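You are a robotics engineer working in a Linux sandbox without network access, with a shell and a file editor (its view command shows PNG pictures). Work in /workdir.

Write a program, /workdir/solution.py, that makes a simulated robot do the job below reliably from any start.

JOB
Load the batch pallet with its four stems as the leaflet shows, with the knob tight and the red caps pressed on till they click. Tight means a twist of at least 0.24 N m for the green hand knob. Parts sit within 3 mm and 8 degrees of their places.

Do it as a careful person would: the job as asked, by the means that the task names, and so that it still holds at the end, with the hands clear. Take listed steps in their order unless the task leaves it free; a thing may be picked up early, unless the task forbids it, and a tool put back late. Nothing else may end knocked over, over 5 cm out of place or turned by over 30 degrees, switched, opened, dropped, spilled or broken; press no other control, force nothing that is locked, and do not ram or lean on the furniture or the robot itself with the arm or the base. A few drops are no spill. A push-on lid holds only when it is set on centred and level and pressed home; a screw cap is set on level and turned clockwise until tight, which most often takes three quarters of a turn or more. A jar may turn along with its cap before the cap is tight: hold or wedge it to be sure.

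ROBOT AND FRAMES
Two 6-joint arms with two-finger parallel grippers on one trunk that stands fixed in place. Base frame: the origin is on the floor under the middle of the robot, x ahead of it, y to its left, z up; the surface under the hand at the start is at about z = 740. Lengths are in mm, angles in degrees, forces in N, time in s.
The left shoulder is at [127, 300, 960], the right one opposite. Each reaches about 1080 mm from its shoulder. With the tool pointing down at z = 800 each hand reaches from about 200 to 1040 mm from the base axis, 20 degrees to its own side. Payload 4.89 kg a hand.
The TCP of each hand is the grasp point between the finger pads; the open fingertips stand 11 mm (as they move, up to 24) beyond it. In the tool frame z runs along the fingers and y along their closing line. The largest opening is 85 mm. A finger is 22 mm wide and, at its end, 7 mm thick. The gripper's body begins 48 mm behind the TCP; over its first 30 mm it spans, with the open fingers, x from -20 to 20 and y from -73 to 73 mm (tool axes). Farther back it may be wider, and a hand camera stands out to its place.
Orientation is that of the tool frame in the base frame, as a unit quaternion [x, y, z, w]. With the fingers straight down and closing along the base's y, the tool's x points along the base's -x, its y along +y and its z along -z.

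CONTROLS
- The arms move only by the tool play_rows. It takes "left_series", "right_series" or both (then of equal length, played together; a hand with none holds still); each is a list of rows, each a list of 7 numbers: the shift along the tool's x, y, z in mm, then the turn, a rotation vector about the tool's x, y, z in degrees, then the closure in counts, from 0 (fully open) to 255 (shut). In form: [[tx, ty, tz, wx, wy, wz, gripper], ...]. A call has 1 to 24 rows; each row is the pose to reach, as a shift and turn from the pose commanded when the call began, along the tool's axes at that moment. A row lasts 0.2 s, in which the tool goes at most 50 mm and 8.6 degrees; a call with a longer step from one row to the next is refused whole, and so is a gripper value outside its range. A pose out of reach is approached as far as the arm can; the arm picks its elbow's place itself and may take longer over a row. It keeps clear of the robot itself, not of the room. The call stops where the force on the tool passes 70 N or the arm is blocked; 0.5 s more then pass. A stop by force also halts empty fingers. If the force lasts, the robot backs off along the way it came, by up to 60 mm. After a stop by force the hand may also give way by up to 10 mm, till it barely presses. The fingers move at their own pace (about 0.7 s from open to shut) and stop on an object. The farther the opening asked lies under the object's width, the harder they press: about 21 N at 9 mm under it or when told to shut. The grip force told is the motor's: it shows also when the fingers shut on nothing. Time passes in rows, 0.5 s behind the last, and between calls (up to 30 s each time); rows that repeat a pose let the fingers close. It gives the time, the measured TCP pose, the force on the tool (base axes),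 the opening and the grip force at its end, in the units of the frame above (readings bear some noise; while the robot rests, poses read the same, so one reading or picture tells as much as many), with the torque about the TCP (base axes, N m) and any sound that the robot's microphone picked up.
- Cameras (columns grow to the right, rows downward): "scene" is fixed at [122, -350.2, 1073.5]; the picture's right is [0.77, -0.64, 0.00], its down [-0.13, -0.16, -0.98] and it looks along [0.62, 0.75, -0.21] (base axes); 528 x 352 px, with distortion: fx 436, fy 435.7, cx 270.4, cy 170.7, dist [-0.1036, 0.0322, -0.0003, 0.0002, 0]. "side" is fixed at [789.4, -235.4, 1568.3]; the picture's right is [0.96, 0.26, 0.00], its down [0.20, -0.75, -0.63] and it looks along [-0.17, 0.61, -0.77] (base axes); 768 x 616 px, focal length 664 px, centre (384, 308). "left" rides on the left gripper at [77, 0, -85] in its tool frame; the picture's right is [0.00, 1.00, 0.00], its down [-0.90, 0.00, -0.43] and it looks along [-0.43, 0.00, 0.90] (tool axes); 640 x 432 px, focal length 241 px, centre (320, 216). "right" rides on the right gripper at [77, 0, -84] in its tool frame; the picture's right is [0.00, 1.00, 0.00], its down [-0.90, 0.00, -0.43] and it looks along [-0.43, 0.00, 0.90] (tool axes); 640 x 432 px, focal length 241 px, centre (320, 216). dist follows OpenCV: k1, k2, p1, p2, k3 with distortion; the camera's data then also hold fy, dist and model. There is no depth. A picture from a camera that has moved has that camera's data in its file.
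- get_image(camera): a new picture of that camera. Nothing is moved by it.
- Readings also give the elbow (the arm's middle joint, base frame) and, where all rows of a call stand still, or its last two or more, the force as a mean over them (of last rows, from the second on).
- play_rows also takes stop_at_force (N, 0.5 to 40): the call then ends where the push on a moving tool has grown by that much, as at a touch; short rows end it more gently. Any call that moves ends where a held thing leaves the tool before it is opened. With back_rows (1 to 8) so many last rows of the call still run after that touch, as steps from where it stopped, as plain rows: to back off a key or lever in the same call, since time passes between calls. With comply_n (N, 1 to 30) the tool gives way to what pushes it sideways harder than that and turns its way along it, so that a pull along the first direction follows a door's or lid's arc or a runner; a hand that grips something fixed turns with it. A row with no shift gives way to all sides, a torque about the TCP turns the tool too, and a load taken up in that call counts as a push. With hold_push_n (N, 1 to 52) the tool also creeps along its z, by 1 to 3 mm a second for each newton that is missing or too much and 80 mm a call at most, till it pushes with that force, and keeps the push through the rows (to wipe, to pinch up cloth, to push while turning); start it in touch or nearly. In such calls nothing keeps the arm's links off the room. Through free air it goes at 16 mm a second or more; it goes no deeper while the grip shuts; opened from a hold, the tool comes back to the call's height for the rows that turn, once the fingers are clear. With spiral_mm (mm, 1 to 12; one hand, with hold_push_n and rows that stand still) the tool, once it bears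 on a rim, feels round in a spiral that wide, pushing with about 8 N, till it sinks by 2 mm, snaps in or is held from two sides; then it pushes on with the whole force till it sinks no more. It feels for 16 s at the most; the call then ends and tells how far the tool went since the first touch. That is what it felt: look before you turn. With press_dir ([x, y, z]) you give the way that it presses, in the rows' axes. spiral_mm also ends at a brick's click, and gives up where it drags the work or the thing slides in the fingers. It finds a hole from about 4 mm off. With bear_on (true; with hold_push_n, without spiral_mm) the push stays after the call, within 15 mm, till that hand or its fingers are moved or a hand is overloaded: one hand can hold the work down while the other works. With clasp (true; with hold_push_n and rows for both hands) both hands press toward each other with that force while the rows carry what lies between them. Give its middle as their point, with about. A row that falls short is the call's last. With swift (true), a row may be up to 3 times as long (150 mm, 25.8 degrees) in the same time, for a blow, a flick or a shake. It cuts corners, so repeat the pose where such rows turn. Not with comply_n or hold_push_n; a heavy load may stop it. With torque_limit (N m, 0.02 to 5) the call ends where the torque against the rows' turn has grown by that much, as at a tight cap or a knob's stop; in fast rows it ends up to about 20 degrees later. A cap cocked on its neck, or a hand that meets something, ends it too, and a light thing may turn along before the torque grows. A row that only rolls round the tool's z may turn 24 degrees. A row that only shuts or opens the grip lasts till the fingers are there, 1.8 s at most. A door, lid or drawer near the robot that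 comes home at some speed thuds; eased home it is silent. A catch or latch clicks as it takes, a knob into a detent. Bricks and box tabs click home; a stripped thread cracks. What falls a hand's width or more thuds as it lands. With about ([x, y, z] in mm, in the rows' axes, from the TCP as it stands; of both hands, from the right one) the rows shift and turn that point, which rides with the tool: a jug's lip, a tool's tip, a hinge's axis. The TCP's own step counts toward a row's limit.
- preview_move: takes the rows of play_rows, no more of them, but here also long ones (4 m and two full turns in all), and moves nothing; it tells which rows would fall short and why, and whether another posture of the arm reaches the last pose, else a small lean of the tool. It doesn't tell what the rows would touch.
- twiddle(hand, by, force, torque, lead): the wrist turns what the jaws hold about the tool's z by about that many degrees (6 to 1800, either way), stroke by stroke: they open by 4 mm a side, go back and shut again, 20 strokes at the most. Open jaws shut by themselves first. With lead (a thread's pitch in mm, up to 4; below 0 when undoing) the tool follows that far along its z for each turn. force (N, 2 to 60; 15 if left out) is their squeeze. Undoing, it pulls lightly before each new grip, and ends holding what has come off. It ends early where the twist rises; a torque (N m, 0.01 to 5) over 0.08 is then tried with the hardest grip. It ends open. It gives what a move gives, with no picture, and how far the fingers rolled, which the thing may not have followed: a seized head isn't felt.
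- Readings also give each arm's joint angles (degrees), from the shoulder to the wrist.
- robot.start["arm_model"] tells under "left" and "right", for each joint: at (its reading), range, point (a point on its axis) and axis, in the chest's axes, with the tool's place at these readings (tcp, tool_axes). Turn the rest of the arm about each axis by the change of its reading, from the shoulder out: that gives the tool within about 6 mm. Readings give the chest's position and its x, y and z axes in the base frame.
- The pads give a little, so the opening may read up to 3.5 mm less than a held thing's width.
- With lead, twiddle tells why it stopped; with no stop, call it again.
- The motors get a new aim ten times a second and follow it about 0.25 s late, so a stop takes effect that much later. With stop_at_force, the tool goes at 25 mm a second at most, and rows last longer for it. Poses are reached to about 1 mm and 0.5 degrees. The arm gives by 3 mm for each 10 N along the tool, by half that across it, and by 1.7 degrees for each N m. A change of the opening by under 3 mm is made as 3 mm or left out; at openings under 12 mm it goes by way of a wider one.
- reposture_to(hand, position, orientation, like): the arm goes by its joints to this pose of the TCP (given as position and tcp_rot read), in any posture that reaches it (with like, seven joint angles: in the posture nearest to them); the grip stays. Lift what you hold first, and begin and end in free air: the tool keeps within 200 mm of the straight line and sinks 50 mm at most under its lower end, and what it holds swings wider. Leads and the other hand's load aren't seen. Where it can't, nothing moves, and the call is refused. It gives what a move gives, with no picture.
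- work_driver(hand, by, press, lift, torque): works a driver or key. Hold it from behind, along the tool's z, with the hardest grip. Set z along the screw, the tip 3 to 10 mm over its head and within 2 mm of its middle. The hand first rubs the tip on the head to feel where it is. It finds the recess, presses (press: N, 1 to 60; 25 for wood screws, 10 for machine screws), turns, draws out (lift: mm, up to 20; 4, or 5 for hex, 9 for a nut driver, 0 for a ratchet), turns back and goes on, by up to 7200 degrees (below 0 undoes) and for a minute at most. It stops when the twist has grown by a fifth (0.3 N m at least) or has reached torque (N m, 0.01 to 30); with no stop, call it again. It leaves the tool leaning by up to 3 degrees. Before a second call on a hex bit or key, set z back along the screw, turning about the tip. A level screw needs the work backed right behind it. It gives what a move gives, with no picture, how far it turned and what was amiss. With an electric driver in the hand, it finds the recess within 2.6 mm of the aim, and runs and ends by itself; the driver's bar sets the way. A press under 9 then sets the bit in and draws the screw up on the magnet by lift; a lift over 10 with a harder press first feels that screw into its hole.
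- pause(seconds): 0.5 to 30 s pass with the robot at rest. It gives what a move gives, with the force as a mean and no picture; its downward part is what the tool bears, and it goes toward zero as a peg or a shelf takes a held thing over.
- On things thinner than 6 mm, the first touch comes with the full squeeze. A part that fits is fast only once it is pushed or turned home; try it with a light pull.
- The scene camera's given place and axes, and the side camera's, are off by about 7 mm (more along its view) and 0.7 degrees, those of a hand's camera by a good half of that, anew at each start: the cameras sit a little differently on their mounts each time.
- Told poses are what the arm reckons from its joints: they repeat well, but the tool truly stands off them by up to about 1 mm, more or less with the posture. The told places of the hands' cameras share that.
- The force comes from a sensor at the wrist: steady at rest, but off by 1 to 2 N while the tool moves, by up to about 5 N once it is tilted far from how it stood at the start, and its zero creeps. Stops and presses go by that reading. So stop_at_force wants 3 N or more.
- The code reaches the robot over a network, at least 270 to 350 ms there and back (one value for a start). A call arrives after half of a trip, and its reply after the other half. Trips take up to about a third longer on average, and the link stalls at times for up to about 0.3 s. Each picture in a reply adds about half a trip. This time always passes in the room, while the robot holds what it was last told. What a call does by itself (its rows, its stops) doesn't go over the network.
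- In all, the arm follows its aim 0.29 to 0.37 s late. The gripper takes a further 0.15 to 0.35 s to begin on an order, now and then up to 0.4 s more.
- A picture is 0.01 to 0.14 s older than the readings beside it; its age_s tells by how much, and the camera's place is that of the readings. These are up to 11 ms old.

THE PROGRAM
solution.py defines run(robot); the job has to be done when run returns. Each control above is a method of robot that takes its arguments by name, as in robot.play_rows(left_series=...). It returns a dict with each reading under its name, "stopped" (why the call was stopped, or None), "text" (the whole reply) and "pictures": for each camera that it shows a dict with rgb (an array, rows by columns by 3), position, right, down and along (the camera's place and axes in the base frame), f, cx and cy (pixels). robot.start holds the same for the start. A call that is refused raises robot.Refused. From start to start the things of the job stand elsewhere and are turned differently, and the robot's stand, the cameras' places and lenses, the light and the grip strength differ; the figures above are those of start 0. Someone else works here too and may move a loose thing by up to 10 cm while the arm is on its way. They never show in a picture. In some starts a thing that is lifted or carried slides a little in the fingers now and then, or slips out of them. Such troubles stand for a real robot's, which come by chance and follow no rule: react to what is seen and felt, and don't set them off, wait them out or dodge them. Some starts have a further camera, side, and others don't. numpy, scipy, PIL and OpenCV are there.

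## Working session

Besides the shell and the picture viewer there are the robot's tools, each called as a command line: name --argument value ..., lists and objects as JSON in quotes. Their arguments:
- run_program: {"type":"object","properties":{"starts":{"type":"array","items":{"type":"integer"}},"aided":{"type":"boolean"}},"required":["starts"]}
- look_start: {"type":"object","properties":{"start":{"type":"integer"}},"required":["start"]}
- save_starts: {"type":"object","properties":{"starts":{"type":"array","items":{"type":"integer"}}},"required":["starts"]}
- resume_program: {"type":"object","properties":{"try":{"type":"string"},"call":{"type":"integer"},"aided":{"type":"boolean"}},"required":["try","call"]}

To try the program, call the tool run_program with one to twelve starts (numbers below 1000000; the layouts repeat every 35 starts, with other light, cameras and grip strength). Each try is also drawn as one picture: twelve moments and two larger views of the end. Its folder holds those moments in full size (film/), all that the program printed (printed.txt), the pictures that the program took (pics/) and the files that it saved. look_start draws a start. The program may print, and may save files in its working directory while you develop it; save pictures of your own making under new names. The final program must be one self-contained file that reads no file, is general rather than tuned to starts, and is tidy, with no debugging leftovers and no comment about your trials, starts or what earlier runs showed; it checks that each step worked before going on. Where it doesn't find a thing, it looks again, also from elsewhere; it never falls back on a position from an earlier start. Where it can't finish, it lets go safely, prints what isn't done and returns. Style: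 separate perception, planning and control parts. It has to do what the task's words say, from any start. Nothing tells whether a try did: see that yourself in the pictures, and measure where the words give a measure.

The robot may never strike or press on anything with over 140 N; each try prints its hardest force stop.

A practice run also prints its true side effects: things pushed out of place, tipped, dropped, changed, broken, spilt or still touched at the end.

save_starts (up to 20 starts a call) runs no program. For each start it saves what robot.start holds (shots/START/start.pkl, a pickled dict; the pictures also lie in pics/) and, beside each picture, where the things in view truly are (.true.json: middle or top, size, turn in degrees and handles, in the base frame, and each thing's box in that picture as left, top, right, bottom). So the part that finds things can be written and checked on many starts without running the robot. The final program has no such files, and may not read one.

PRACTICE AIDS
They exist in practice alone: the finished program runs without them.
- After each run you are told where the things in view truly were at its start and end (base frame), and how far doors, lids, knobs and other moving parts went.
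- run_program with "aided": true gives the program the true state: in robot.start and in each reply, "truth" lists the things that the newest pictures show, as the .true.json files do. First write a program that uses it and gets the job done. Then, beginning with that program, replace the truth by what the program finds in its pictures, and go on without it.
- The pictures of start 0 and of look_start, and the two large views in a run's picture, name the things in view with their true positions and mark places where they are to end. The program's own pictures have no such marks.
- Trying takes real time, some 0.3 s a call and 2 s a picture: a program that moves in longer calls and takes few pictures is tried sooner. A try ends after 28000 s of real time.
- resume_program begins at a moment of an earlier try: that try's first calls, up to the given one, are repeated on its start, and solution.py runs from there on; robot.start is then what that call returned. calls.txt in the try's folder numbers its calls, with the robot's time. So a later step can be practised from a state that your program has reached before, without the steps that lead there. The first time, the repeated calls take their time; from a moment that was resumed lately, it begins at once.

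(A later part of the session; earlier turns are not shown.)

```bash
cd /workdir && cat src/d_control.py src/e_job.py
```

```text
# =================================================================================================
# Control: the hand's moves
# =================================================================================================

TOUCH = 4.0  # the push at which a feeling move ends


class Trouble(Exception):
    """A step did not work out."""


class Hand:
    """One hand. It keeps track of the commanded pose, since rows are relative to that."""

    def __init__(self, robot, side):
        self.robot, self.side = robot, side
        self.linkage, self.camera = Linkage(robot.start, side), Camera()
        self.reply, self.bias, self.closure, self.looks = robot.start, np.zeros(3), 0.0, 0
        self.aim = self.pose

    @property
    def pose(self):
        """The tool's measured pose."""
        pose = shift(*(self.reply[self.side + "_position"] + self.bias))
        pose[:3, :3] = Rotation.from_quat(self.reply[self.side + "_tcp_rot"]).as_matrix()
        return pose

    @property
    def gap(self):
        return self.reply[self.side + "_finger_gap"]

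    def note(self, reply, aim=None):
        """Takes in a reply; where the tool isn't at the aim, its measured pose becomes the aim."""
        self.reply = reply
        miss = None if aim is None else as_step(inverse(aim) @ self.pose)
        if miss is None or np.linalg.norm(miss[:3]) > 1.6 or np.linalg.norm(miss[3:]) > 0.7:
            aim, self.looks = self.pose, 0
        self.aim = aim
        if "left the tool" in (reply["stopped"] or ""):
            raise Trouble("the part slipped out of the fingers")

    def play(self, poses, **options):
        """Plays rows through the poses and tells whether they ran to their end."""
        stations = []
        for last, pose in zip([self.aim] + poses, poses):
            step = as_step(inverse(last) @ pose)
            count = int(max(np.linalg.norm(step[:3]) / 44, np.linalg.norm(step[3:]) / 8.2)) + 1
            stations += [last @ from_step(step * k / count) for k in range(1, count + 1)]
        while stations:
            step = as_step(inverse(self.aim) @ stations[0])
            if np.linalg.norm(step[:3]) > 49 or np.linalg.norm(step[3:]) > 8.5:
                return self.play(stations, **options)
            batch, stations = stations[:20], stations[20:]
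            rows = [[*as_step(inverse(self.aim) @ pose).tolist(), self.closure] for pose in batch]
            reply = self.robot.play_rows(**{self.side + "_series": rows}, **options)
            self.note(reply, None if reply["stopped"] or "hold_push_n" in options else batch[-1])
            if reply["stopped"]:
                return False
        return True

    def follow(self, poses):
        """Moves through free air."""
        if not self.play(poses):
            raise Trouble(f"a move was stopped: {self.reply['stopped']}")
        if np.linalg.norm(self.pose[:3, 3] - poses[-1][:3, 3]) > 4:
            raise Trouble("the arm fell short of a pose")

    def move(self, goal, stride=30.0):
        self.follow(self.linkage.path(self.aim, goal, stride))

    def feel(self, goal, stride=1.2, force=TOUCH):
        """Goes straight to the goal in short rows, or as far as the first touch."""
        step = as_step(inverse(self.aim) @ goal)
        count = int(np.linalg.norm(step[:3]) / stride) + 1
        return self.play([self.aim @ from_step(step * k / count) for k in range(1, count + 1)],
                         stop_at_force=force)

    def press(self, force, **options):
        """Pushes straight down with this force and tells whether something clicked home."""
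        down = (-self.aim[2, :3]).tolist()
        self.play([self.aim] * 8, hold_push_n=force, press_dir=down, **options)
        dbg('press', force, self.reply['stopped'], self.reply.get('heard'), self.pose[:3, 3], self.reply['left_ft_force'])
        return any(word in str(self.reply.get("heard")) for word in ("snap", "click"))

    def stands_twist(self, torque):
        """Turns slowly clockwise and tells whether what the jaws hold stood up to this torque."""
        self.play([self.aim @ turn(z=1.2 * k) for k in range(1, 21)], torque_limit=torque)
        dbg('trial twist', self.reply['stopped'], self.reply['left_ft_torque'])
        return "torque" in (self.reply["stopped"] or "")

    def open_to(self, gap):
        self.closure = float(np.clip(round(255 * (1 - gap / 85)), 0, 255))
        self.play([self.aim])

    def twiddle(self, angle, **options):
        """Turns what the jaws hold; they end open."""
        self.note(self.robot.twiddle(hand=self.side, by=angle, **options))
        self.closure = float(np.clip(round(255 * (1 - self.gap / 85)), 0, 255))

    def look(self):
        """Takes a picture. Its pose is steadier than the readings, and so corrects them."""
        picture = self.robot.get_image(camera=self.side)["pictures"][self.side]
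        view = View(picture, self.camera, self.gap)
        self.bias += 0.5 * (view.tool[:3, 3] - self.pose[:3, 3])
        miss = as_step(inverse(self.aim) @ view.tool)
        self.looks += 1
        self.aim = self.aim @ from_step(miss * max(1 / self.looks, 0.3))
        return view


# =================================================================================================
# The job
# =================================================================================================

PARKED = tool_pose((430, -400, 1100))  # where the right hand waits, out of the way
SHELF_VIEWS = [tool_pose((560, 400, 1060), 60, (15, 25)), tool_pose((450, 370, 1060), 45, (15, 15)),
               tool_pose((350, 330, 1060), 45, (15, 15)), tool_pose((420, 300, 1090), 30, (15, 25)),
               tool_pose((540, 330, 1090), 40, (15, 30))]
SURVEY_ROWS, SURVEY_COLUMNS = (430, 640, 850), (50, 290, 530, 770)
FAR, NEAR = 325.0, 225.0  # the camera's distance for an overview and for a close look
HOVER = 15.0  # how high over the mouth of its seat a part is lined up
NUDGES = [np.zeros(3)] + [radius * heading(way) for radius in (0.8, 1.6) for way in (0, 180, 90, 270)]
KNOB_TORQUE, KNOB_PITCH = 0.33, 1.25  # N m, with a margin over the 0.24 asked for; mm a turn
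CAP_PUSHES = (23.0, 30.0)
MOST_TROUBLES = 8  # with one seat


class Stuck(Exception):
    """The job can't go on."""


class Job:
    """Works through the seats in their order, and looks again whenever a step goes wrong."""

    def __init__(self, robot):
        self.robot, self.hand, self.scene = robot, Hand(robot, "left"), Scene()
        self.planner = Planner(self.hand.linkage, self.scene)
        self.load = self.grasp = None  # the part in the hand, and how it is held
        self.clues = []  # the places where parts were last seen before they went missing

    # ---- Moving and looking

    def go(self, goal, land=True):
        """Takes the hand over all that is in the way to the goal, or only to high above it."""
        self.carry_along()
        route = self.planner.route(self.hand.aim, goal, self.hand.gap, self.load)
        if route is None:
            raise Trouble("there is no clear way")
        self.hand.follow(route if land else route[:-1])

    def carry_along(self):
        if self.load:
            self.load.pose = self.hand.aim @ self.grasp.held

    def look(self):
        view = self.hand.look()
        self.carry_along()
        self.clues += drop_vanished(self.scene, view, self.load)
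        return view

    def views_of(self, point, distance, yaws):
        """Views of the point with the hand turned so, as far as they can be had."""
        views = []
        for yaw in yaws:
            pose = self.planner.viewpoint(np.asarray(point), distance, yaw)
            if pose is not None and self.planner.route(self.hand.aim, pose, self.hand.gap) is not None:
                self.go(pose)
                views.append(self.look())
        return views

    # ---- Finding things

    def prepare(self):
        """Finds the shelf, the pallet and the parts, and calibrates the camera on the pallet."""
        scene, hand = self.scene, self.hand
        Hand(self.robot, "right").move(PARKED)
        views = []
        for pose in SHELF_VIEWS:
            if scene.shelf is None:
                hand.move(pose)
                views.append(hand.look())
                scene.shelf = find_shelf(views[-3:]) if len(views) >= 3 else None
        for yaw in (0, 90, -90):
            views = self.survey(yaw)
            scene.pallet = find_pallet(views, scene.table)
            if scene.pallet:
                close = self.views_of(scene.pallet.middle - 18 * UP, NEAR, (-90, 0, 90))
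                if calibrate(scene.pallet, close, views):
                    return self.search(views + close)
                scene.pallet = None
        raise Stuck("the pallet was not found")

    def survey(self, yaw):
        """Views of the whole station, row by row from the front, so that the back is known in time."""
        views = []
        for row, x in enumerate(SURVEY_ROWS):
            for y in SURVEY_COLUMNS[::(-1) ** row]:
                views += self.views_of((x, y, self.scene.table), FAR, [yaw])
            if row and views:
                self.hand.camera.wood = wood_tint(views, self.scene.table)
                self.scene.floor = Floor(views, self.scene.table, self.scene.things)
        return views

    def examine(self, views):
        """Finds missing parts in the views, with closer looks in doubt; tells whether all are known."""
        for point in find_parts(self.scene, views):
            if self.scene.missing():
                close = self.views_of(point, NEAR, (-40, 40))
                find_parts(self.scene, close)
                views += close
        return not self.scene.missing()

    def search(self, overview=()):
        """Looks for the missing parts: near where they were last seen, then all over."""
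        scene = self.scene
        while self.clues and scene.missing():
            x, y, _ = self.clues.pop()
            self.examine(self.views_of((x, y, scene.table), FAR, (-60, 0, 60)))
        for yaw in (0, 90, -90):
            if scene.missing():
                views = overview if overview and not yaw else self.survey(yaw)
                scene.floor = Floor(views, scene.table, scene.things)
                self.examine(views)
                scene.floor = Floor(views, scene.table, scene.things)
        self.clues = []
        dbg('loose', [(t.kind.name, t.middle.round().tolist(), round(tilt_of(t.pose))) for t in scene.loose])
        if scene.missing():
            raise Stuck("not found: " + ", ".join(kind.name for kind in scene.missing()))
        for seat, part in product(scene.seats, list(scene.loose)):
            if (part.kind is seat.kind and not seat.part and (not seat.base or seat.base.part)
                    and part is not self.load and offset_from_seat(scene, seat, part.pose)[0] < 2.5):
                self.enter(seat, part)

    def inspect(self):
        """Views the pallet from three sides, and gives up the seats whose parts don't sit right."""
        scene = self.scene
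        views = self.views_of(scene.pallet.middle, NEAR + 40, (-80, 0, 80))
        if not views or not track_assembly(scene, views):
            if not (refind_assembly(scene, views) or refind_assembly(scene, self.survey(0))):
                raise Stuck("the pallet was lost from sight")
            views = self.views_of(scene.pallet.middle, NEAR + 40, (-80, 0, 80))
            track_assembly(scene, views)
        for seat in scene.seats:
            if seat.part and ((seat.base and not seat.base.part)
                              or sits_right(scene, seat, views) is False):
                self.clues.append(seat.part.middle)
                seat.part, seat.done = None, False

    def forget(self, part):
        if part in self.scene.loose:
            self.scene.loose.remove(part)
            self.clues.append(part.middle)

    def enter(self, seat, part):
        self.scene.loose.remove(part)
        seat.part = part
        part.pose = placed(*part.pose[:2, 3], self.scene.pose_of(seat)[2, 3], part.yaw)

    # ---- Taking and putting

    def pick(self, seat):
        """Takes a part for the seat."""
        scene, hand = self.scene, self.hand
        part, grasp = self.planner.choice(seat)
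        if grasp is None or tilt_of(part.pose) > 10:
            views = self.views_of(part.middle, NEAR, (-40, 40))
            self.forget(part)
            self.examine(views)
            self.search()
            part, grasp = self.planner.choice(seat)
        for _ in range(3):
            if grasp is None:
                raise Trouble(f"there is no room to take the {part.kind.name}")
            dbg('pick', part.kind.name, part.middle, yaw_and_lean(part.pose @ inverse(grasp.held)), grasp.opening, grasp.direct)
            hand.open_to(grasp.opening)
            self.go(backed(part.pose @ inverse(grasp.held)))
            planned = part.pose
            if not track_part(scene, part, [self.look()]) or part not in scene.loose:
                self.forget(part)
            if scene.missing():
                raise Trouble("a part is no longer where it was")
            change = as_step(inverse(planned) @ part.pose)
            if np.linalg.norm(change[:3]) < 3 and np.linalg.norm(change[3:]) < 8:
                return self.take(part, grasp)
            grasp = self.planner.grasp(part, seat)
        raise Trouble(f"the {part.kind.name} doesn't stay put")

    def take(self, part, grasp):
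        """From the stand-off, feels its way to the grasp and closes on the part."""
        hand, goal = self.hand, part.pose @ inverse(grasp.held)
        hand.move(backed(goal, STAND_OFF - 4))
        hand.feel(goal, stride=4)
        if (inverse(hand.pose) @ goal)[2, 3] > 2:
            raise Trouble(f"the fingers met something on the way to the {part.kind.name}")
        hand.open_to(0)
        dbg('grip', hand.gap, hand.reply['left_gripper_force'], hand.reply['left_ft_force'])
        if abs(hand.gap - grasp.width) > 3.5:
            raise Trouble(f"the fingers got no proper hold of the {part.kind.name}")
        view = hand.look()
        x, _, z = (inverse(view.tool) @ goal)[:3, 3]
        held = shift(x, 0, z) @ grasp.held
        seen = pose_in_hand(self.scene, part, held, view, lifted=False)
        self.load, self.grasp = part, replace(grasp, held=held if seen is None else seen)

    def check_load(self, view):
        """Finds how the load lies in the fingers now."""
        held = pose_in_hand(self.scene, self.load, self.grasp.held, view, lifted=True)
        if held is None or self.hand.gap < self.grasp.width - 4:
            raise Trouble(f"the {self.load.kind.name} doesn't lie in the fingers as it should")
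        self.grasp = replace(self.grasp, held=held)
        self.carry_along()

    def let_go(self):
        self.hand.open_to(self.grasp.width + RELEASE)
        self.load = None
        self.hand.move(backed(self.hand.aim))

    def set_down(self):
        """Puts the load on a roomy place on the table, to be taken anew."""
        hand, part = self.hand, self.load
        place = self.planner.onto_table(part, self.grasp)
        if place is None:
            raise Trouble(f"there is no room to set the {part.kind.name} down")
        dbg('set down', place[:3, 3])
        self.go(raised(place @ inverse(self.grasp.held), HOVER), land=False)
        self.check_load(self.look())
        goal = place @ inverse(self.grasp.held)
        hand.move(raised(goal, hand.aim[2, 3] - goal[2, 3]))
        if hand.feel(raised(goal, 6), stride=4):
            hand.feel(raised(goal, -6))
        if hand.pose[2, 3] - goal[2, 3] > 5:
            raise Trouble(f"the {part.kind.name} met something over the table")
        self.let_go()
        part.pose = place
        if not track_part(self.scene, part, [self.look()]):
            self.forget(part)

    def line_up(self, seat):
        """Looks at the seat and at the load."""
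        view = self.look()
        if not track_assembly(self.scene, [view]):
            raise Trouble("the pallet is no longer where it was")
        if seat.base:
            sits_right(self.scene, seat.base, [view])
        self.check_load(view)

    def insert(self, seat):
        """Brings the load over its seat and feels it in, with small nudges where it catches."""
        scene, hand, part = self.scene, self.hand, self.load
        place = self.planner.onto_seat(part, self.grasp, seat)
        if place is None:
            return self.set_down()
        spin = inverse(scene.pose_of(seat)) @ place

        def goal(height):
            return raised(scene.pose_of(seat) @ spin @ inverse(self.grasp.held), height)

        dbg('insert', part.kind.name, yaw_and_lean(goal(0)))
        hover = seat.way_in + HOVER
        self.go(goal(hover), land=False)
        if hand.aim[2, 3] > goal(hover + 8)[2, 3]:
            self.line_up(seat)
            hand.move(goal(hand.aim[2, 3] - goal(0)[2, 3]))
        for attempt, nudge in enumerate(NUDGES):
            if attempt % 5 == 0:
                if not hand.feel(goal(hover), stride=4):
                    raise Trouble(f"the {part.kind.name} met something over its seat")
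                self.line_up(seat)
            hand.move(shift(*nudge) @ goal(seat.way_in + 2))
            hand.feel(shift(*nudge) @ goal(-5))
            short = hand.pose[2, 3] - goal(0)[2, 3]
            dbg('peck', nudge, (hand.pose - goal(0))[:3, 3], hand.reply['left_ft_force'], hand.reply.get('heard'))
            if seat.kind is NEST and short > seat.way_in - 3.5:
                hand.press(8, spiral_mm=3)
            elif seat.kind not in (STEM, KNOB, CAP) and 1.5 < short < seat.way_in - 3.5:
                hand.press(10)
            short = hand.pose[2, 3] - goal(0)[2, 3]
            dbg('short', short)
            if short < (seat.way_in - 3.5 if seat.kind in (KNOB, CAP) else 2.5):
                part.pose = hand.pose @ self.grasp.held
                return self.enter(seat, part)
            hand.move(raised(hand.aim, seat.way_in + 2 - short))
        raise Trouble(f"the {part.kind.name} didn't go into its seat")

    # ---- Fastening

    def tighten(self, seat):
        """Screws the knob down, upright over the post, till it stands a trial twist."""
        hand = self.hand
        for _ in range(8):
            hand.twiddle(720, force=20, torque=KNOB_TORQUE, lead=KNOB_PITCH)
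            risen = "twist" in (hand.reply["stopped"] or "")
            dbg('twiddle', hand.reply['stopped'], hand.reply.get('fingers rolled'), (inverse(self.scene.pose_of(seat)) @ hand.pose @ self.grasp.held)[:3, 3], yaw_and_lean(hand.pose), hand.gap)
            hand.open_to(self.grasp.width + RELEASE)
            x, y, _ = self.scene.pose_of(seat)[:3, 3]
            hand.move(tool_pose((x, y, hand.aim[2, 3]), 0))
            hand.open_to(0)
            if abs(hand.gap - self.grasp.width) > 3.5:
                raise Trouble("the knob is not between the fingers")
            if risen and hand.stands_twist(KNOB_TORQUE):
                return
        raise Trouble("the knob didn't get tight")

    def click(self, seat):
        """Presses the cap on: by its sides and, if they slip, with the fingertips from above."""
        hand = self.hand
        if any(hand.press(force) for force in CAP_PUSHES):
            return self.let_go()
        self.let_go()
        hand.open_to(0)
        top = apply(self.scene.pose_of(seat), (0, 0, CAP.shape.skin[:, 2].max() + fingertip(0)))
        tool = tool_pose(top, yaw_and_lean(hand.aim)[0])
        self.go(raised(tool, HOVER))
        hand.feel(raised(tool, -2))
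        clicked = hand.press(CAP_PUSHES[-1] + 8)
        hand.move(raised(tool, HOVER))
        hand.open_to(self.grasp.width + RELEASE)
        hand.move(raised(tool, STAND_OFF - HOVER))
        if not clicked:
            raise Trouble("the cap didn't click")

    # ---- The steps

    def serve(self, seat):
        """Takes the seat one step toward being done."""
        if not seat.part:
            if not self.load:
                self.pick(seat)
            if self.grasp.direct:
                self.insert(seat)
            else:
                self.set_down()
        elif seat.kind in (KNOB, CAP):
            grasp = self.planner.grasp(seat.part, seat)
            if grasp is None:
                raise Trouble(f"there is no room to take hold of the {seat.kind.name}")
            self.hand.open_to(grasp.opening)
            self.go(backed(seat.part.pose @ inverse(grasp.held)))
            self.take(seat.part, grasp)
        else:
            seat.done = True
        if seat.part and self.load:
            self.load = None
            if seat.kind is CAP:
                self.click(seat)
            else:
                if seat.kind is KNOB:
                    self.tighten(seat)
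                self.let_go()
            seat.done = True
            views = [self.look()]
            if not (track_assembly(self.scene, views) and sits_right(self.scene, seat, views)):
                self.inspect()

    def recover(self, troubles):
        """Gets clear after a trouble and takes stock; a load that keeps failing is set down."""
        hand = self.hand
        if self.load and hand.gap < self.grasp.width - 4:
            self.carry_along()
            self.forget(self.load)
            self.load = None
        elif self.load:
            self.grasp = replace(self.grasp, direct=self.grasp.direct and troubles % 2 == 1)
        else:
            if hand.closure == 255:
                hand.open_to(hand.gap + RELEASE)
            if hand.aim[2, 3] < self.scene.table + 140:
                hand.move(backed(hand.aim, 40))
        self.inspect()

    def work(self):
        scene, troubles, inspected = self.scene, Counter(), False
        self.prepare()
        while not inspected:
            seat = next((seat for seat in scene.seats if not seat.done), None)
            try:
                if scene.missing():
                    self.search()
                elif seat:
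                    self.serve(seat)
                else:
                    self.inspect()
                    inspected = all(seat.done for seat in scene.seats)
            except Trouble as trouble:
                print(f"Looking again: {trouble}.")
                dbg('TROUBLE', trouble)
                troubles[seat] += 1
                if troubles[seat] > MOST_TROUBLES:
                    raise Stuck(trouble) from trouble
                self.recover(troubles[seat])

    def withdraw(self):
        """Lets go of any load on the table and lifts the hand clear."""
        if self.load:
            self.set_down()
        self.go(raised(self.hand.aim, max(self.scene.table + 240 - self.hand.aim[2, 3], 0)))


def run(robot):
    job = Job(robot)
    try:
        job.work()
    except (Stuck, Trouble, robot.Refused) as reason:
        print(f"Stopped: {reason}.")
    try:
        job.withdraw()
    except (Trouble, robot.Refused) as reason:
        print(f"The hand stays where it is: {reason}.")
    left = Counter(seat.kind.name for seat in job.scene.seats if not seat.done)
    print("Not done: " + ", ".join(f"{count} x {name}" for name, count in left.items()) if left
          else "The pallet is loaded.")
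```

```bash
cd /workdir && cat src/b_see.py src/b3_track.py
```

```text
# =================================================================================================
# Perception: the hand camera's views, and fitting the shapes to their edges
# =================================================================================================

CLEAR_EDGE = 0.08  # contrast per pixel, relative to the brightness around, of a trusted edge
DIRECTIONS = 8  # edge directions that a search tells apart

# How far a fit may shift and turn a thing, along and about three axes.
ON_TABLE = (5.0, 5.0, 0.0, 0.0, 0.0, 20.0)
ANYHOW = (5.0, 5.0, 5.0, 15.0, 15.0, 20.0)

# The map of the table: its first cell, the width of a cell and the number of cells along x and y.
MAP_ORIGIN, CELL, MAP_SHAPE = np.array([100.0, -350.0]), 2.0, (576, 726)


def cells(points):
    """The map's indices for these points."""
    index = np.rint((np.asarray(points)[..., :2] - MAP_ORIGIN) / CELL).astype(np.int32)
    return tuple(np.moveaxis(np.clip(index, 0, np.subtract(MAP_SHAPE, 1, dtype=np.int32)), -1, 0))


def round_brush(radius):
    steps = np.arange(-(radius // CELL), radius // CELL + 1) * CELL
    return np.uint8(np.hypot(*np.meshgrid(steps, steps)) <= radius + CELL / 2)


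class Camera:
    """What all views share and calibration refines: the mount, and how the bare table looks."""

    def __init__(self):
        self.mount = CAMERA_MOUNT.copy()
        self.wood = np.zeros(3)


class View:
    """One picture of the hand camera, with the pose of the tool when it was taken."""

    def __init__(self, picture, camera, gap):
        told = shift(*picture["position"])
        axes = np.column_stack([picture["right"], picture["down"], picture["along"]])
        told[:3, :3] = Rotation.from_matrix(axes).as_matrix()
        self.tool, self.camera = told @ inverse(CAMERA_MOUNT), camera
        self.hand = hand_shape(round(gap))
        self.focal, self.centre = picture["f"], np.array([picture["cx"], picture["cy"]]) - 0.5
        rgb = np.asarray(picture["rgb"], np.float32)
        if "dist" in picture:
            lens = np.array([[self.focal, 0, self.centre[0]], [0, picture["fy"], self.centre[1]],
                             [0, 0, 1]])
            rgb = cv2.undistort(rgb, lens, np.asarray(picture["dist"]), None, self.matrix)
        self.size = np.array(rgb.shape[1::-1])
        red, green, blue = np.moveaxis(cv2.GaussianBlur(rgb, (0, 0), 0.6), -1, 0)
        self.opponent = np.dstack([(red + green + blue) / 3, 1.3 * (red - green),
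                                   1.3 * (blue - (red + green) / 2)])
        red, green, blue = np.log(np.array([red, green, blue]) + 6)
        self.tint = np.dstack([red - green, blue - green, (red + green + blue) / 3])

    @property
    def matrix(self):
        return np.array([[self.focal, 0, self.centre[0]], [0, self.focal, self.centre[1]], [0, 0, 1]])

    @property
    def pose(self):
        return self.tool @ self.camera.mount

    @property
    def eye(self):
        return self.pose[:3, 3]

    def project(self, points, mount_step=np.eye(4)):
        local = apply(inverse(self.pose @ mount_step), points)
        return self.centre + self.focal * local[..., :2] / np.maximum(local[..., 2:], 1e-3)

    def framed(self, pixels, margin=4):
        return np.all((pixels > margin) & (pixels < self.size - 1 - margin), axis=-1)

    def shows(self, points, others=()):
        """Tells which points lie in the picture with neither the hand nor the others in front."""
        seen = self.framed(self.project(points))
        for shape, pose in [(self.hand, self.tool)] + [(thing.shape, thing.pose) for thing in others]:
            back = inverse(pose)
            seen[seen] = ~shape.hides(apply(back, points[seen]), apply(back, self.eye), -0.8)
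        return seen

    def uncovered(self, things):
        """The pixels that show neither the hand nor one of the things."""
        mask = np.ones(self.size[::-1], np.uint8)
        for shape, pose in [(self.hand, self.tool)] + [(thing.shape, thing.pose) for thing in things]:
            for solid in shape.solids:
                points = apply(pose, solid)
                points = points[(points - self.eye) @ self.pose[:3, 2] > 10]
                if len(points):
                    cv2.fillConvexPoly(mask, cv2.convexHull(np.int32(self.project(points) + 0.5)), 0)
        return cv2.erode(mask, np.ones((5, 5), np.uint8)) > 0

    def coloured(self, colour):
        """The pixels of this colour, judged against the table's wood; "ground" includes its tape."""
        redder, bluer, lighter = np.moveaxis(self.tint - np.float32(self.camera.wood), -1, 0)
        neutral = (abs(redder + 0.16) < 0.11) & (abs(bluer - 0.26) < 0.14)
        return {"ground": (abs(redder + 0.01) < 0.11) & (bluer < 0.11),
                "grey": neutral & (lighter > -0.85),
                "black": neutral & (lighter < -0.6),
                "blue": (redder < -0.27) & (bluer > 0.46),
                "green": (redder < -0.38) & (bluer < 0.33),
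                "red": redder > 0.38,
                "yellow": (abs(redder) < 0.22) & (bluer < -0.2)}[colour]

    def on_map(self, image, z):
        """The image as it falls on the map at height z; zero where it is seen only at a graze."""
        plane = np.array([[0, CELL, MAP_ORIGIN[0]], [CELL, 0, MAP_ORIGIN[1]], [0, 0, z], [0, 0, 1]])
        mapped = cv2.warpPerspective(np.float32(image), self.matrix @ inverse(self.pose)[:3] @ plane,
                                     MAP_SHAPE[::-1], flags=cv2.INTER_NEAREST | cv2.WARP_INVERSE_MAP)
        row, column = (self.eye[:2] - MAP_ORIGIN) / CELL
        reach = 2 * (self.eye[2] - z) / CELL
        return mapped * cv2.circle(np.zeros(MAP_SHAPE, np.uint8), (int(column), int(row)),
                                   int(reach), 1, -1)

    def outline(self, things, others=(), spacing=2.5):
        """The visible edge points of the things, their pixels and the edges' normals there."""
        points, tangents = [], []
        for thing in things:
            scale = np.linalg.norm(thing.middle - self.eye) / self.focal
            spots, ways = thing.shape.edges(apply(inverse(thing.pose), self.eye), spacing * scale)
            spots = apply(thing.pose, spots)
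            seen = self.shows(spots, [other for other in {*others, *things} if other is not thing])
            points.append(spots[seen])
            tangents.append(ways[seen] @ thing.pose[:3, :3].T)
        points = np.vstack(points)
        pixels = self.project(points)
        along = self.project(points + 0.1 * np.vstack(tangents)) - pixels
        along /= np.maximum(np.linalg.norm(along, axis=1), 1e-9)[:, None]
        return points, pixels, along[:, ::-1] * (-1, 1)

    def contrast(self, pixels, normals, offsets):
        """The contrast across the edges, at evenly spaced offsets (pixels) along their normals."""
        step = offsets[1] - offsets[0]
        half = max(1, round(0.5 / step))
        stations = offsets[0] + step * np.arange(-half, len(offsets) + half)
        line = pixels[:, None] + stations[:, None] * normals[:, None]
        sideways = 0.8 * normals[:, None, ::-1] * (-1, 1)
        profile = sum(cv2.remap(self.opponent, (line + k * sideways).astype(np.float32), None,
                                cv2.INTER_CUBIC, borderMode=cv2.BORDER_REPLICATE)
                      for k in (-1, 0, 1)) / 3
        change = np.linalg.norm(profile[:, 2 * half:] - profile[:, :-2 * half], axis=-1)
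        return change / (2 * half * step) / (profile[..., 0].mean(axis=1, keepdims=True) + 30)

    def nearest_edges(self, pixels, normals, reach):
        """For each pixel the way along its normal to the likeliest edge, and that edge's weight."""
        offsets = np.arange(-reach - 0.5, reach + 0.6, 0.25)
        contrast = self.contrast(pixels, normals, offsets)
        before, here, after = contrast[:, :-2], contrast[:, 1:-1], contrast[:, 2:]
        merit = ((here >= before) & (here > after)) * here
        merit *= np.exp(-1.5 * (offsets[1:-1] / reach) ** 2)
        best = np.arange(len(pixels)), merit.argmax(axis=1)
        bend = np.minimum(before[best] - 2 * here[best] + after[best], -1e-9)
        offset = offsets[1:-1][best[1]] + 0.125 * np.clip((before[best] - after[best]) / bend, -2, 2)
        return offset, np.minimum(here[best] / CLEAR_EDGE, 1) ** 2 * (merit[best] > 0)

    @cached_property
    def edge_maps(self):
        """For each direction, how surely an edge with that normal runs by each pixel (0 to 255)."""
        dx, dy = (cv2.Sobel(self.opponent, cv2.CV_32F, *order, scale=1 / 8) for order in ((1, 0), (0, 1)))
        xx, xy, yy = (np.sum(a * b, axis=-1) for a, b in ((dx, dx), (dx, dy), (dy, dy)))
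        clear = (CLEAR_EDGE * (self.opponent[..., 0] + 30)) ** 2
        maps = []
        for angle in np.arange(DIRECTIONS, dtype=np.float32) * np.pi / DIRECTIONS:
            across = np.cos(angle) ** 2 * xx + np.sin(2 * angle) * xy + np.sin(angle) ** 2 * yy
            sure = np.minimum(across / clear, 1) * (across / (xx + yy + 1e-6)) ** 3
            maps.append(0.6 * cv2.dilate(sure, np.ones((3, 3), np.uint8)) + 0.4 * sure)
        return np.uint8(255 * np.clip(maps, 0, 1))

    def matches(self, things, others, shifts):
        """For each shift of the things, how many of their edge points meet edges, and of how many."""
        points, _, normals = self.outline(things, others, spacing=3.5)
        direction = np.rint(np.arctan2(normals[:, 1], normals[:, 0]) / np.pi * DIRECTIONS)
        lens = self.matrix @ inverse(self.pose)[:3]
        u, v, w = (np.float32(points @ row[:3] + row[3])[:, None] + np.float32(shifts @ row[:3])
                   for row in lens)
        column = np.clip(u / w + 0.5, 0, self.size[0] - 1).astype(int)
        row = np.clip(v / w + 0.5, 0, self.size[1] - 1).astype(int)
        met = self.edge_maps[direction.astype(int)[:, None] % DIRECTIONS, row, column]
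        return met.sum(axis=0) / 255, len(points)


@dataclass
class Match:
    """How well a shape agrees with the views: the share of its edge points found, of so many."""
    share: float = 0.0
    count: int = 0

    @property
    def merit(self):
        return self.count * (self.share - 0.55)

    @property
    def sure(self):
        return self.share > 0.7 and self.merit > 20


def fit(things, views, others=(), spread=ON_TABLE, axes=np.eye(4), reaches=(4, 2.5, 1.5),
        mount_spread=(0.0,) * 6):
    """Moves the things, as one body, onto the edges in the views and returns their Match.

    spread tells how far they may shift and turn along the axes of the pose given as axes, and
    reaches how many pixels off an edge may lie in each round. With a mount_spread the camera's
    mount is fitted too.
    """
    spread = np.r_[spread, mount_spread]
    free = np.flatnonzero(spread)
    nudges = 1e-2 * np.eye(12)[free]
    pivot = shift(*(things[0].middle - axes[:3, 3])) @ axes
    camera, first_mount = views[0].camera, views[0].camera.mount
    first_poses, total, match = [thing.pose for thing in things], np.zeros(12), Match()
    for reach in reaches:
        slopes, offsets, weights = [], [], []
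        for view in views:
            points, pixels, normals = view.outline(things, others)
            if len(points) < 8:
                continue
            offset, weight = view.nearest_edges(pixels, normals, reach)
            moved = [view.project(apply(pivot @ from_step(nudge[:6]) @ inverse(pivot), points),
                                  from_step(nudge[6:])) for nudge in nudges]
            slopes.append(np.sum((np.array(moved) - pixels) * normals, axis=-1).T / 1e-2)
            offsets.append(offset)
            weights.append(weight)
        if not slopes:
            return Match()
        slopes, offsets, weights = map(np.concatenate, (slopes, offsets, weights))
        step, prior = np.zeros(len(free)), 1 / spread[free] ** 2
        for softness in (reach, reach / 2, reach / 3, reach / 4, reach / 4):
            trust = weights / (1 + ((offsets - slopes @ step) / softness) ** 2)
            step = np.linalg.solve(slopes.T @ (slopes * trust[:, None]) + np.diag(prior),
                                   slopes.T @ (trust * offsets) - prior * total[free])
        total[free] += step
        for thing, pose in zip(things, first_poses):
            thing.pose = pivot @ from_step(total[:6]) @ inverse(pivot) @ pose
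        camera.mount = first_mount @ from_step(total[6:])
        match = Match(float(np.mean(weights * (abs(offsets - slopes @ step) < 0.9))), len(offsets))
    return match


def seek(kind, poses, shifts, views, others=(), tries=4, **fitting):
    """Tries each pose at each shift, fits the likeliest few, and returns the best Thing and Match."""
    guesses = []
    for pose in poses:
        met, count = zip(*(view.matches([Thing(kind, pose)], others, shifts) for view in views))
        met = np.sum(met, axis=0)
        guesses.append((met.max() - 0.5 * sum(count), shift(*shifts[met.argmax()]) @ pose))
    guesses.sort(key=lambda guess: -guess[0])
    things = [Thing(kind, pose) for _, pose in guesses[:tries]]
    return max(((thing, fit([thing], views, others, **fitting)) for thing in things),
               key=lambda result: result[1].merit if result[1].count else -np.inf)


def shifts_within(radius, step=2.0, axes=np.eye(3)[:2]):
    """A grid of shifts along two axes that fills a circle."""
    steps = np.arange(-(radius // step), radius // step + 1) * step
    grid = np.array(list(product(steps, steps)))
    return grid[np.hypot(*grid.T) <= radius] @ axes


# =================================================================================================
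# Perception: keeping track of what has been found
# =================================================================================================

def drop_vanished(scene, view, held):
    """Forgets the loose parts that the view should show but doesn't; returns where they were."""
    gone = []
    for thing in scene.loose:
        if thing is not held and np.linalg.norm(thing.middle - view.eye) < 380:
            others = [other for other in scene.things if other is not thing]
            match = fit([Thing(thing.kind, thing.pose)], [view], others, reaches=(3, 1.5))
            if match.count > 25 and match.share < 0.35:
                dbg('   vanished', thing.kind.name, thing.middle, match)
                gone.append(thing)
    scene.loose = [thing for thing in scene.loose if thing not in gone]
    return [thing.middle for thing in gone]


def track_assembly(scene, views, reaches=(5, 3, 2, 1.5)):
    """Fits the pallet with all that is on it, and tells whether it is still about where it was."""
    things = scene.assembly
    level = shift(z=scene.table - scene.pallet.pose[2, 3])
    copies = [Thing(thing.kind, level @ thing.pose) for thing in things]
    match = fit(copies, views, scene.loose, (3, 3, 0.4, 0, 0, 3), reaches=reaches)
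    dbg('   assembly', match, as_step(inverse(things[0].pose) @ copies[0].pose))
    if match.share < 0.55:
        return False
    for thing, copy in zip(things, copies):
        thing.pose = copy.pose
    return True


def refind_assembly(scene, views):
    """Finds the pallet anew, with all that is on it, and tells whether it was found."""
    pallet = find_pallet(views, scene.table)
    if pallet is None:
        return False
    turn_to_peg_hole(pallet, nearest_views(views, pallet.middle))
    move = pallet.pose @ inverse(scene.pallet.pose)
    for thing in scene.assembly:
        thing.pose = move @ thing.pose
    return track_assembly(scene, nearest_views(views, pallet.middle))


def track_part(scene, part, views):
    """Fits a loose part anew, also a little way off, and tells whether it was found."""
    others = [thing for thing in scene.things if thing is not part]
    height = apply(part.pose, part.shape.skin)[:, 2].min()
    spread = ON_TABLE if height < scene.table + 3 else ANYHOW
    found, match = seek(part.kind, [part.pose], shifts_within(4), views, others, spread=spread)
    dbg('   part', part.kind.name, match, as_step(inverse(part.pose) @ found.pose))
    if not match.sure:
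        found, match = identify(part.kind, np.r_[part.middle[:2], height], views, others, 20)
    if match.sure:
        part.pose = found.pose
    return match.sure


def pose_in_hand(scene, part, held, view, lifted):
    """The part's pose in the tool frame as the view shows it, or None if it isn't there.

    On the table its height is known. Once lifted it can slide down and swing between the pads.
    """
    others = [thing for thing in scene.things if thing is not part]
    down = view.tool[2, [0, 2]] ** 2
    across, along = (0.3 + 2.5 * down) if lifted else (2.0 - 1.7 * down)
    fitting = {"spread": (across, 0.3, along, 0, 5 if lifted else 1.5, 3), "axes": view.tool}
    found = Thing(part.kind, view.tool @ held)
    match = fit([found], [view], others, **fitting)
    dbg('   in hand', match, as_step(inverse(view.tool) @ found.pose @ inverse(held))[3:], inverse(view.tool)[:3, :3] @ (found.middle - apply(view.tool @ held, part.shape.middle)))
    if match.share < 0.7:
        pad = (0, 0, fingertip(20) - 6)
        poses = [view.tool @ turned_about(pad, turn(y=swing)) @ held for swing in range(-30, 31, 5)]
        slides = shifts_within(12, 1.0, view.tool[:3, [0, 2]].T)
        slid, better = seek(part.kind, poses, slides, [view], others, **fitting)
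        dbg('   slid', better, as_step(inverse(view.tool) @ slid.pose @ inverse(held)))
        if better.merit > match.merit + 3:
            found, match = slid, better
    return inverse(view.tool) @ found.pose if match.share > 0.5 else None


def offset_from_seat(scene, seat, pose):
    """How far a part at this pose is from its seat: in mm, and in degrees."""
    local = inverse(scene.pose_of(seat)) @ pose
    twist = abs(wrapped(bearing(local[:3, 0]), 180)) if seat.kind.oblong else 0
    return (np.linalg.norm(apply(local, seat.kind.shape.middle) - seat.kind.shape.middle),
            max(tilt_of(local), twist))


def sits_right(scene, seat, views):
    """Fits the seat's part and tells whether it sits in its place; None where too little shows."""
    part = seat.part
    found = Thing(part.kind, part.pose)
    others = [thing for thing in scene.things if thing is not part]
    match = fit([found], views, others, (1, 1, 2, 1.5, 1.5, 3), reaches=(3, 2, 1.5))
    distance, angle = offset_from_seat(scene, seat, found.pose)
    dbg('   sits', part.kind.name, match, as_step(inverse(scene.pose_of(seat)) @ found.pose), distance, angle)
    if match.count < 25:
        return None
    if match.share < 0.5 or distance > 2.6 or angle > 6:
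        return False
    part.pose = placed(*found.pose[:2, 3], scene.pose_of(seat)[2, 3], found.yaw)
    return True
```

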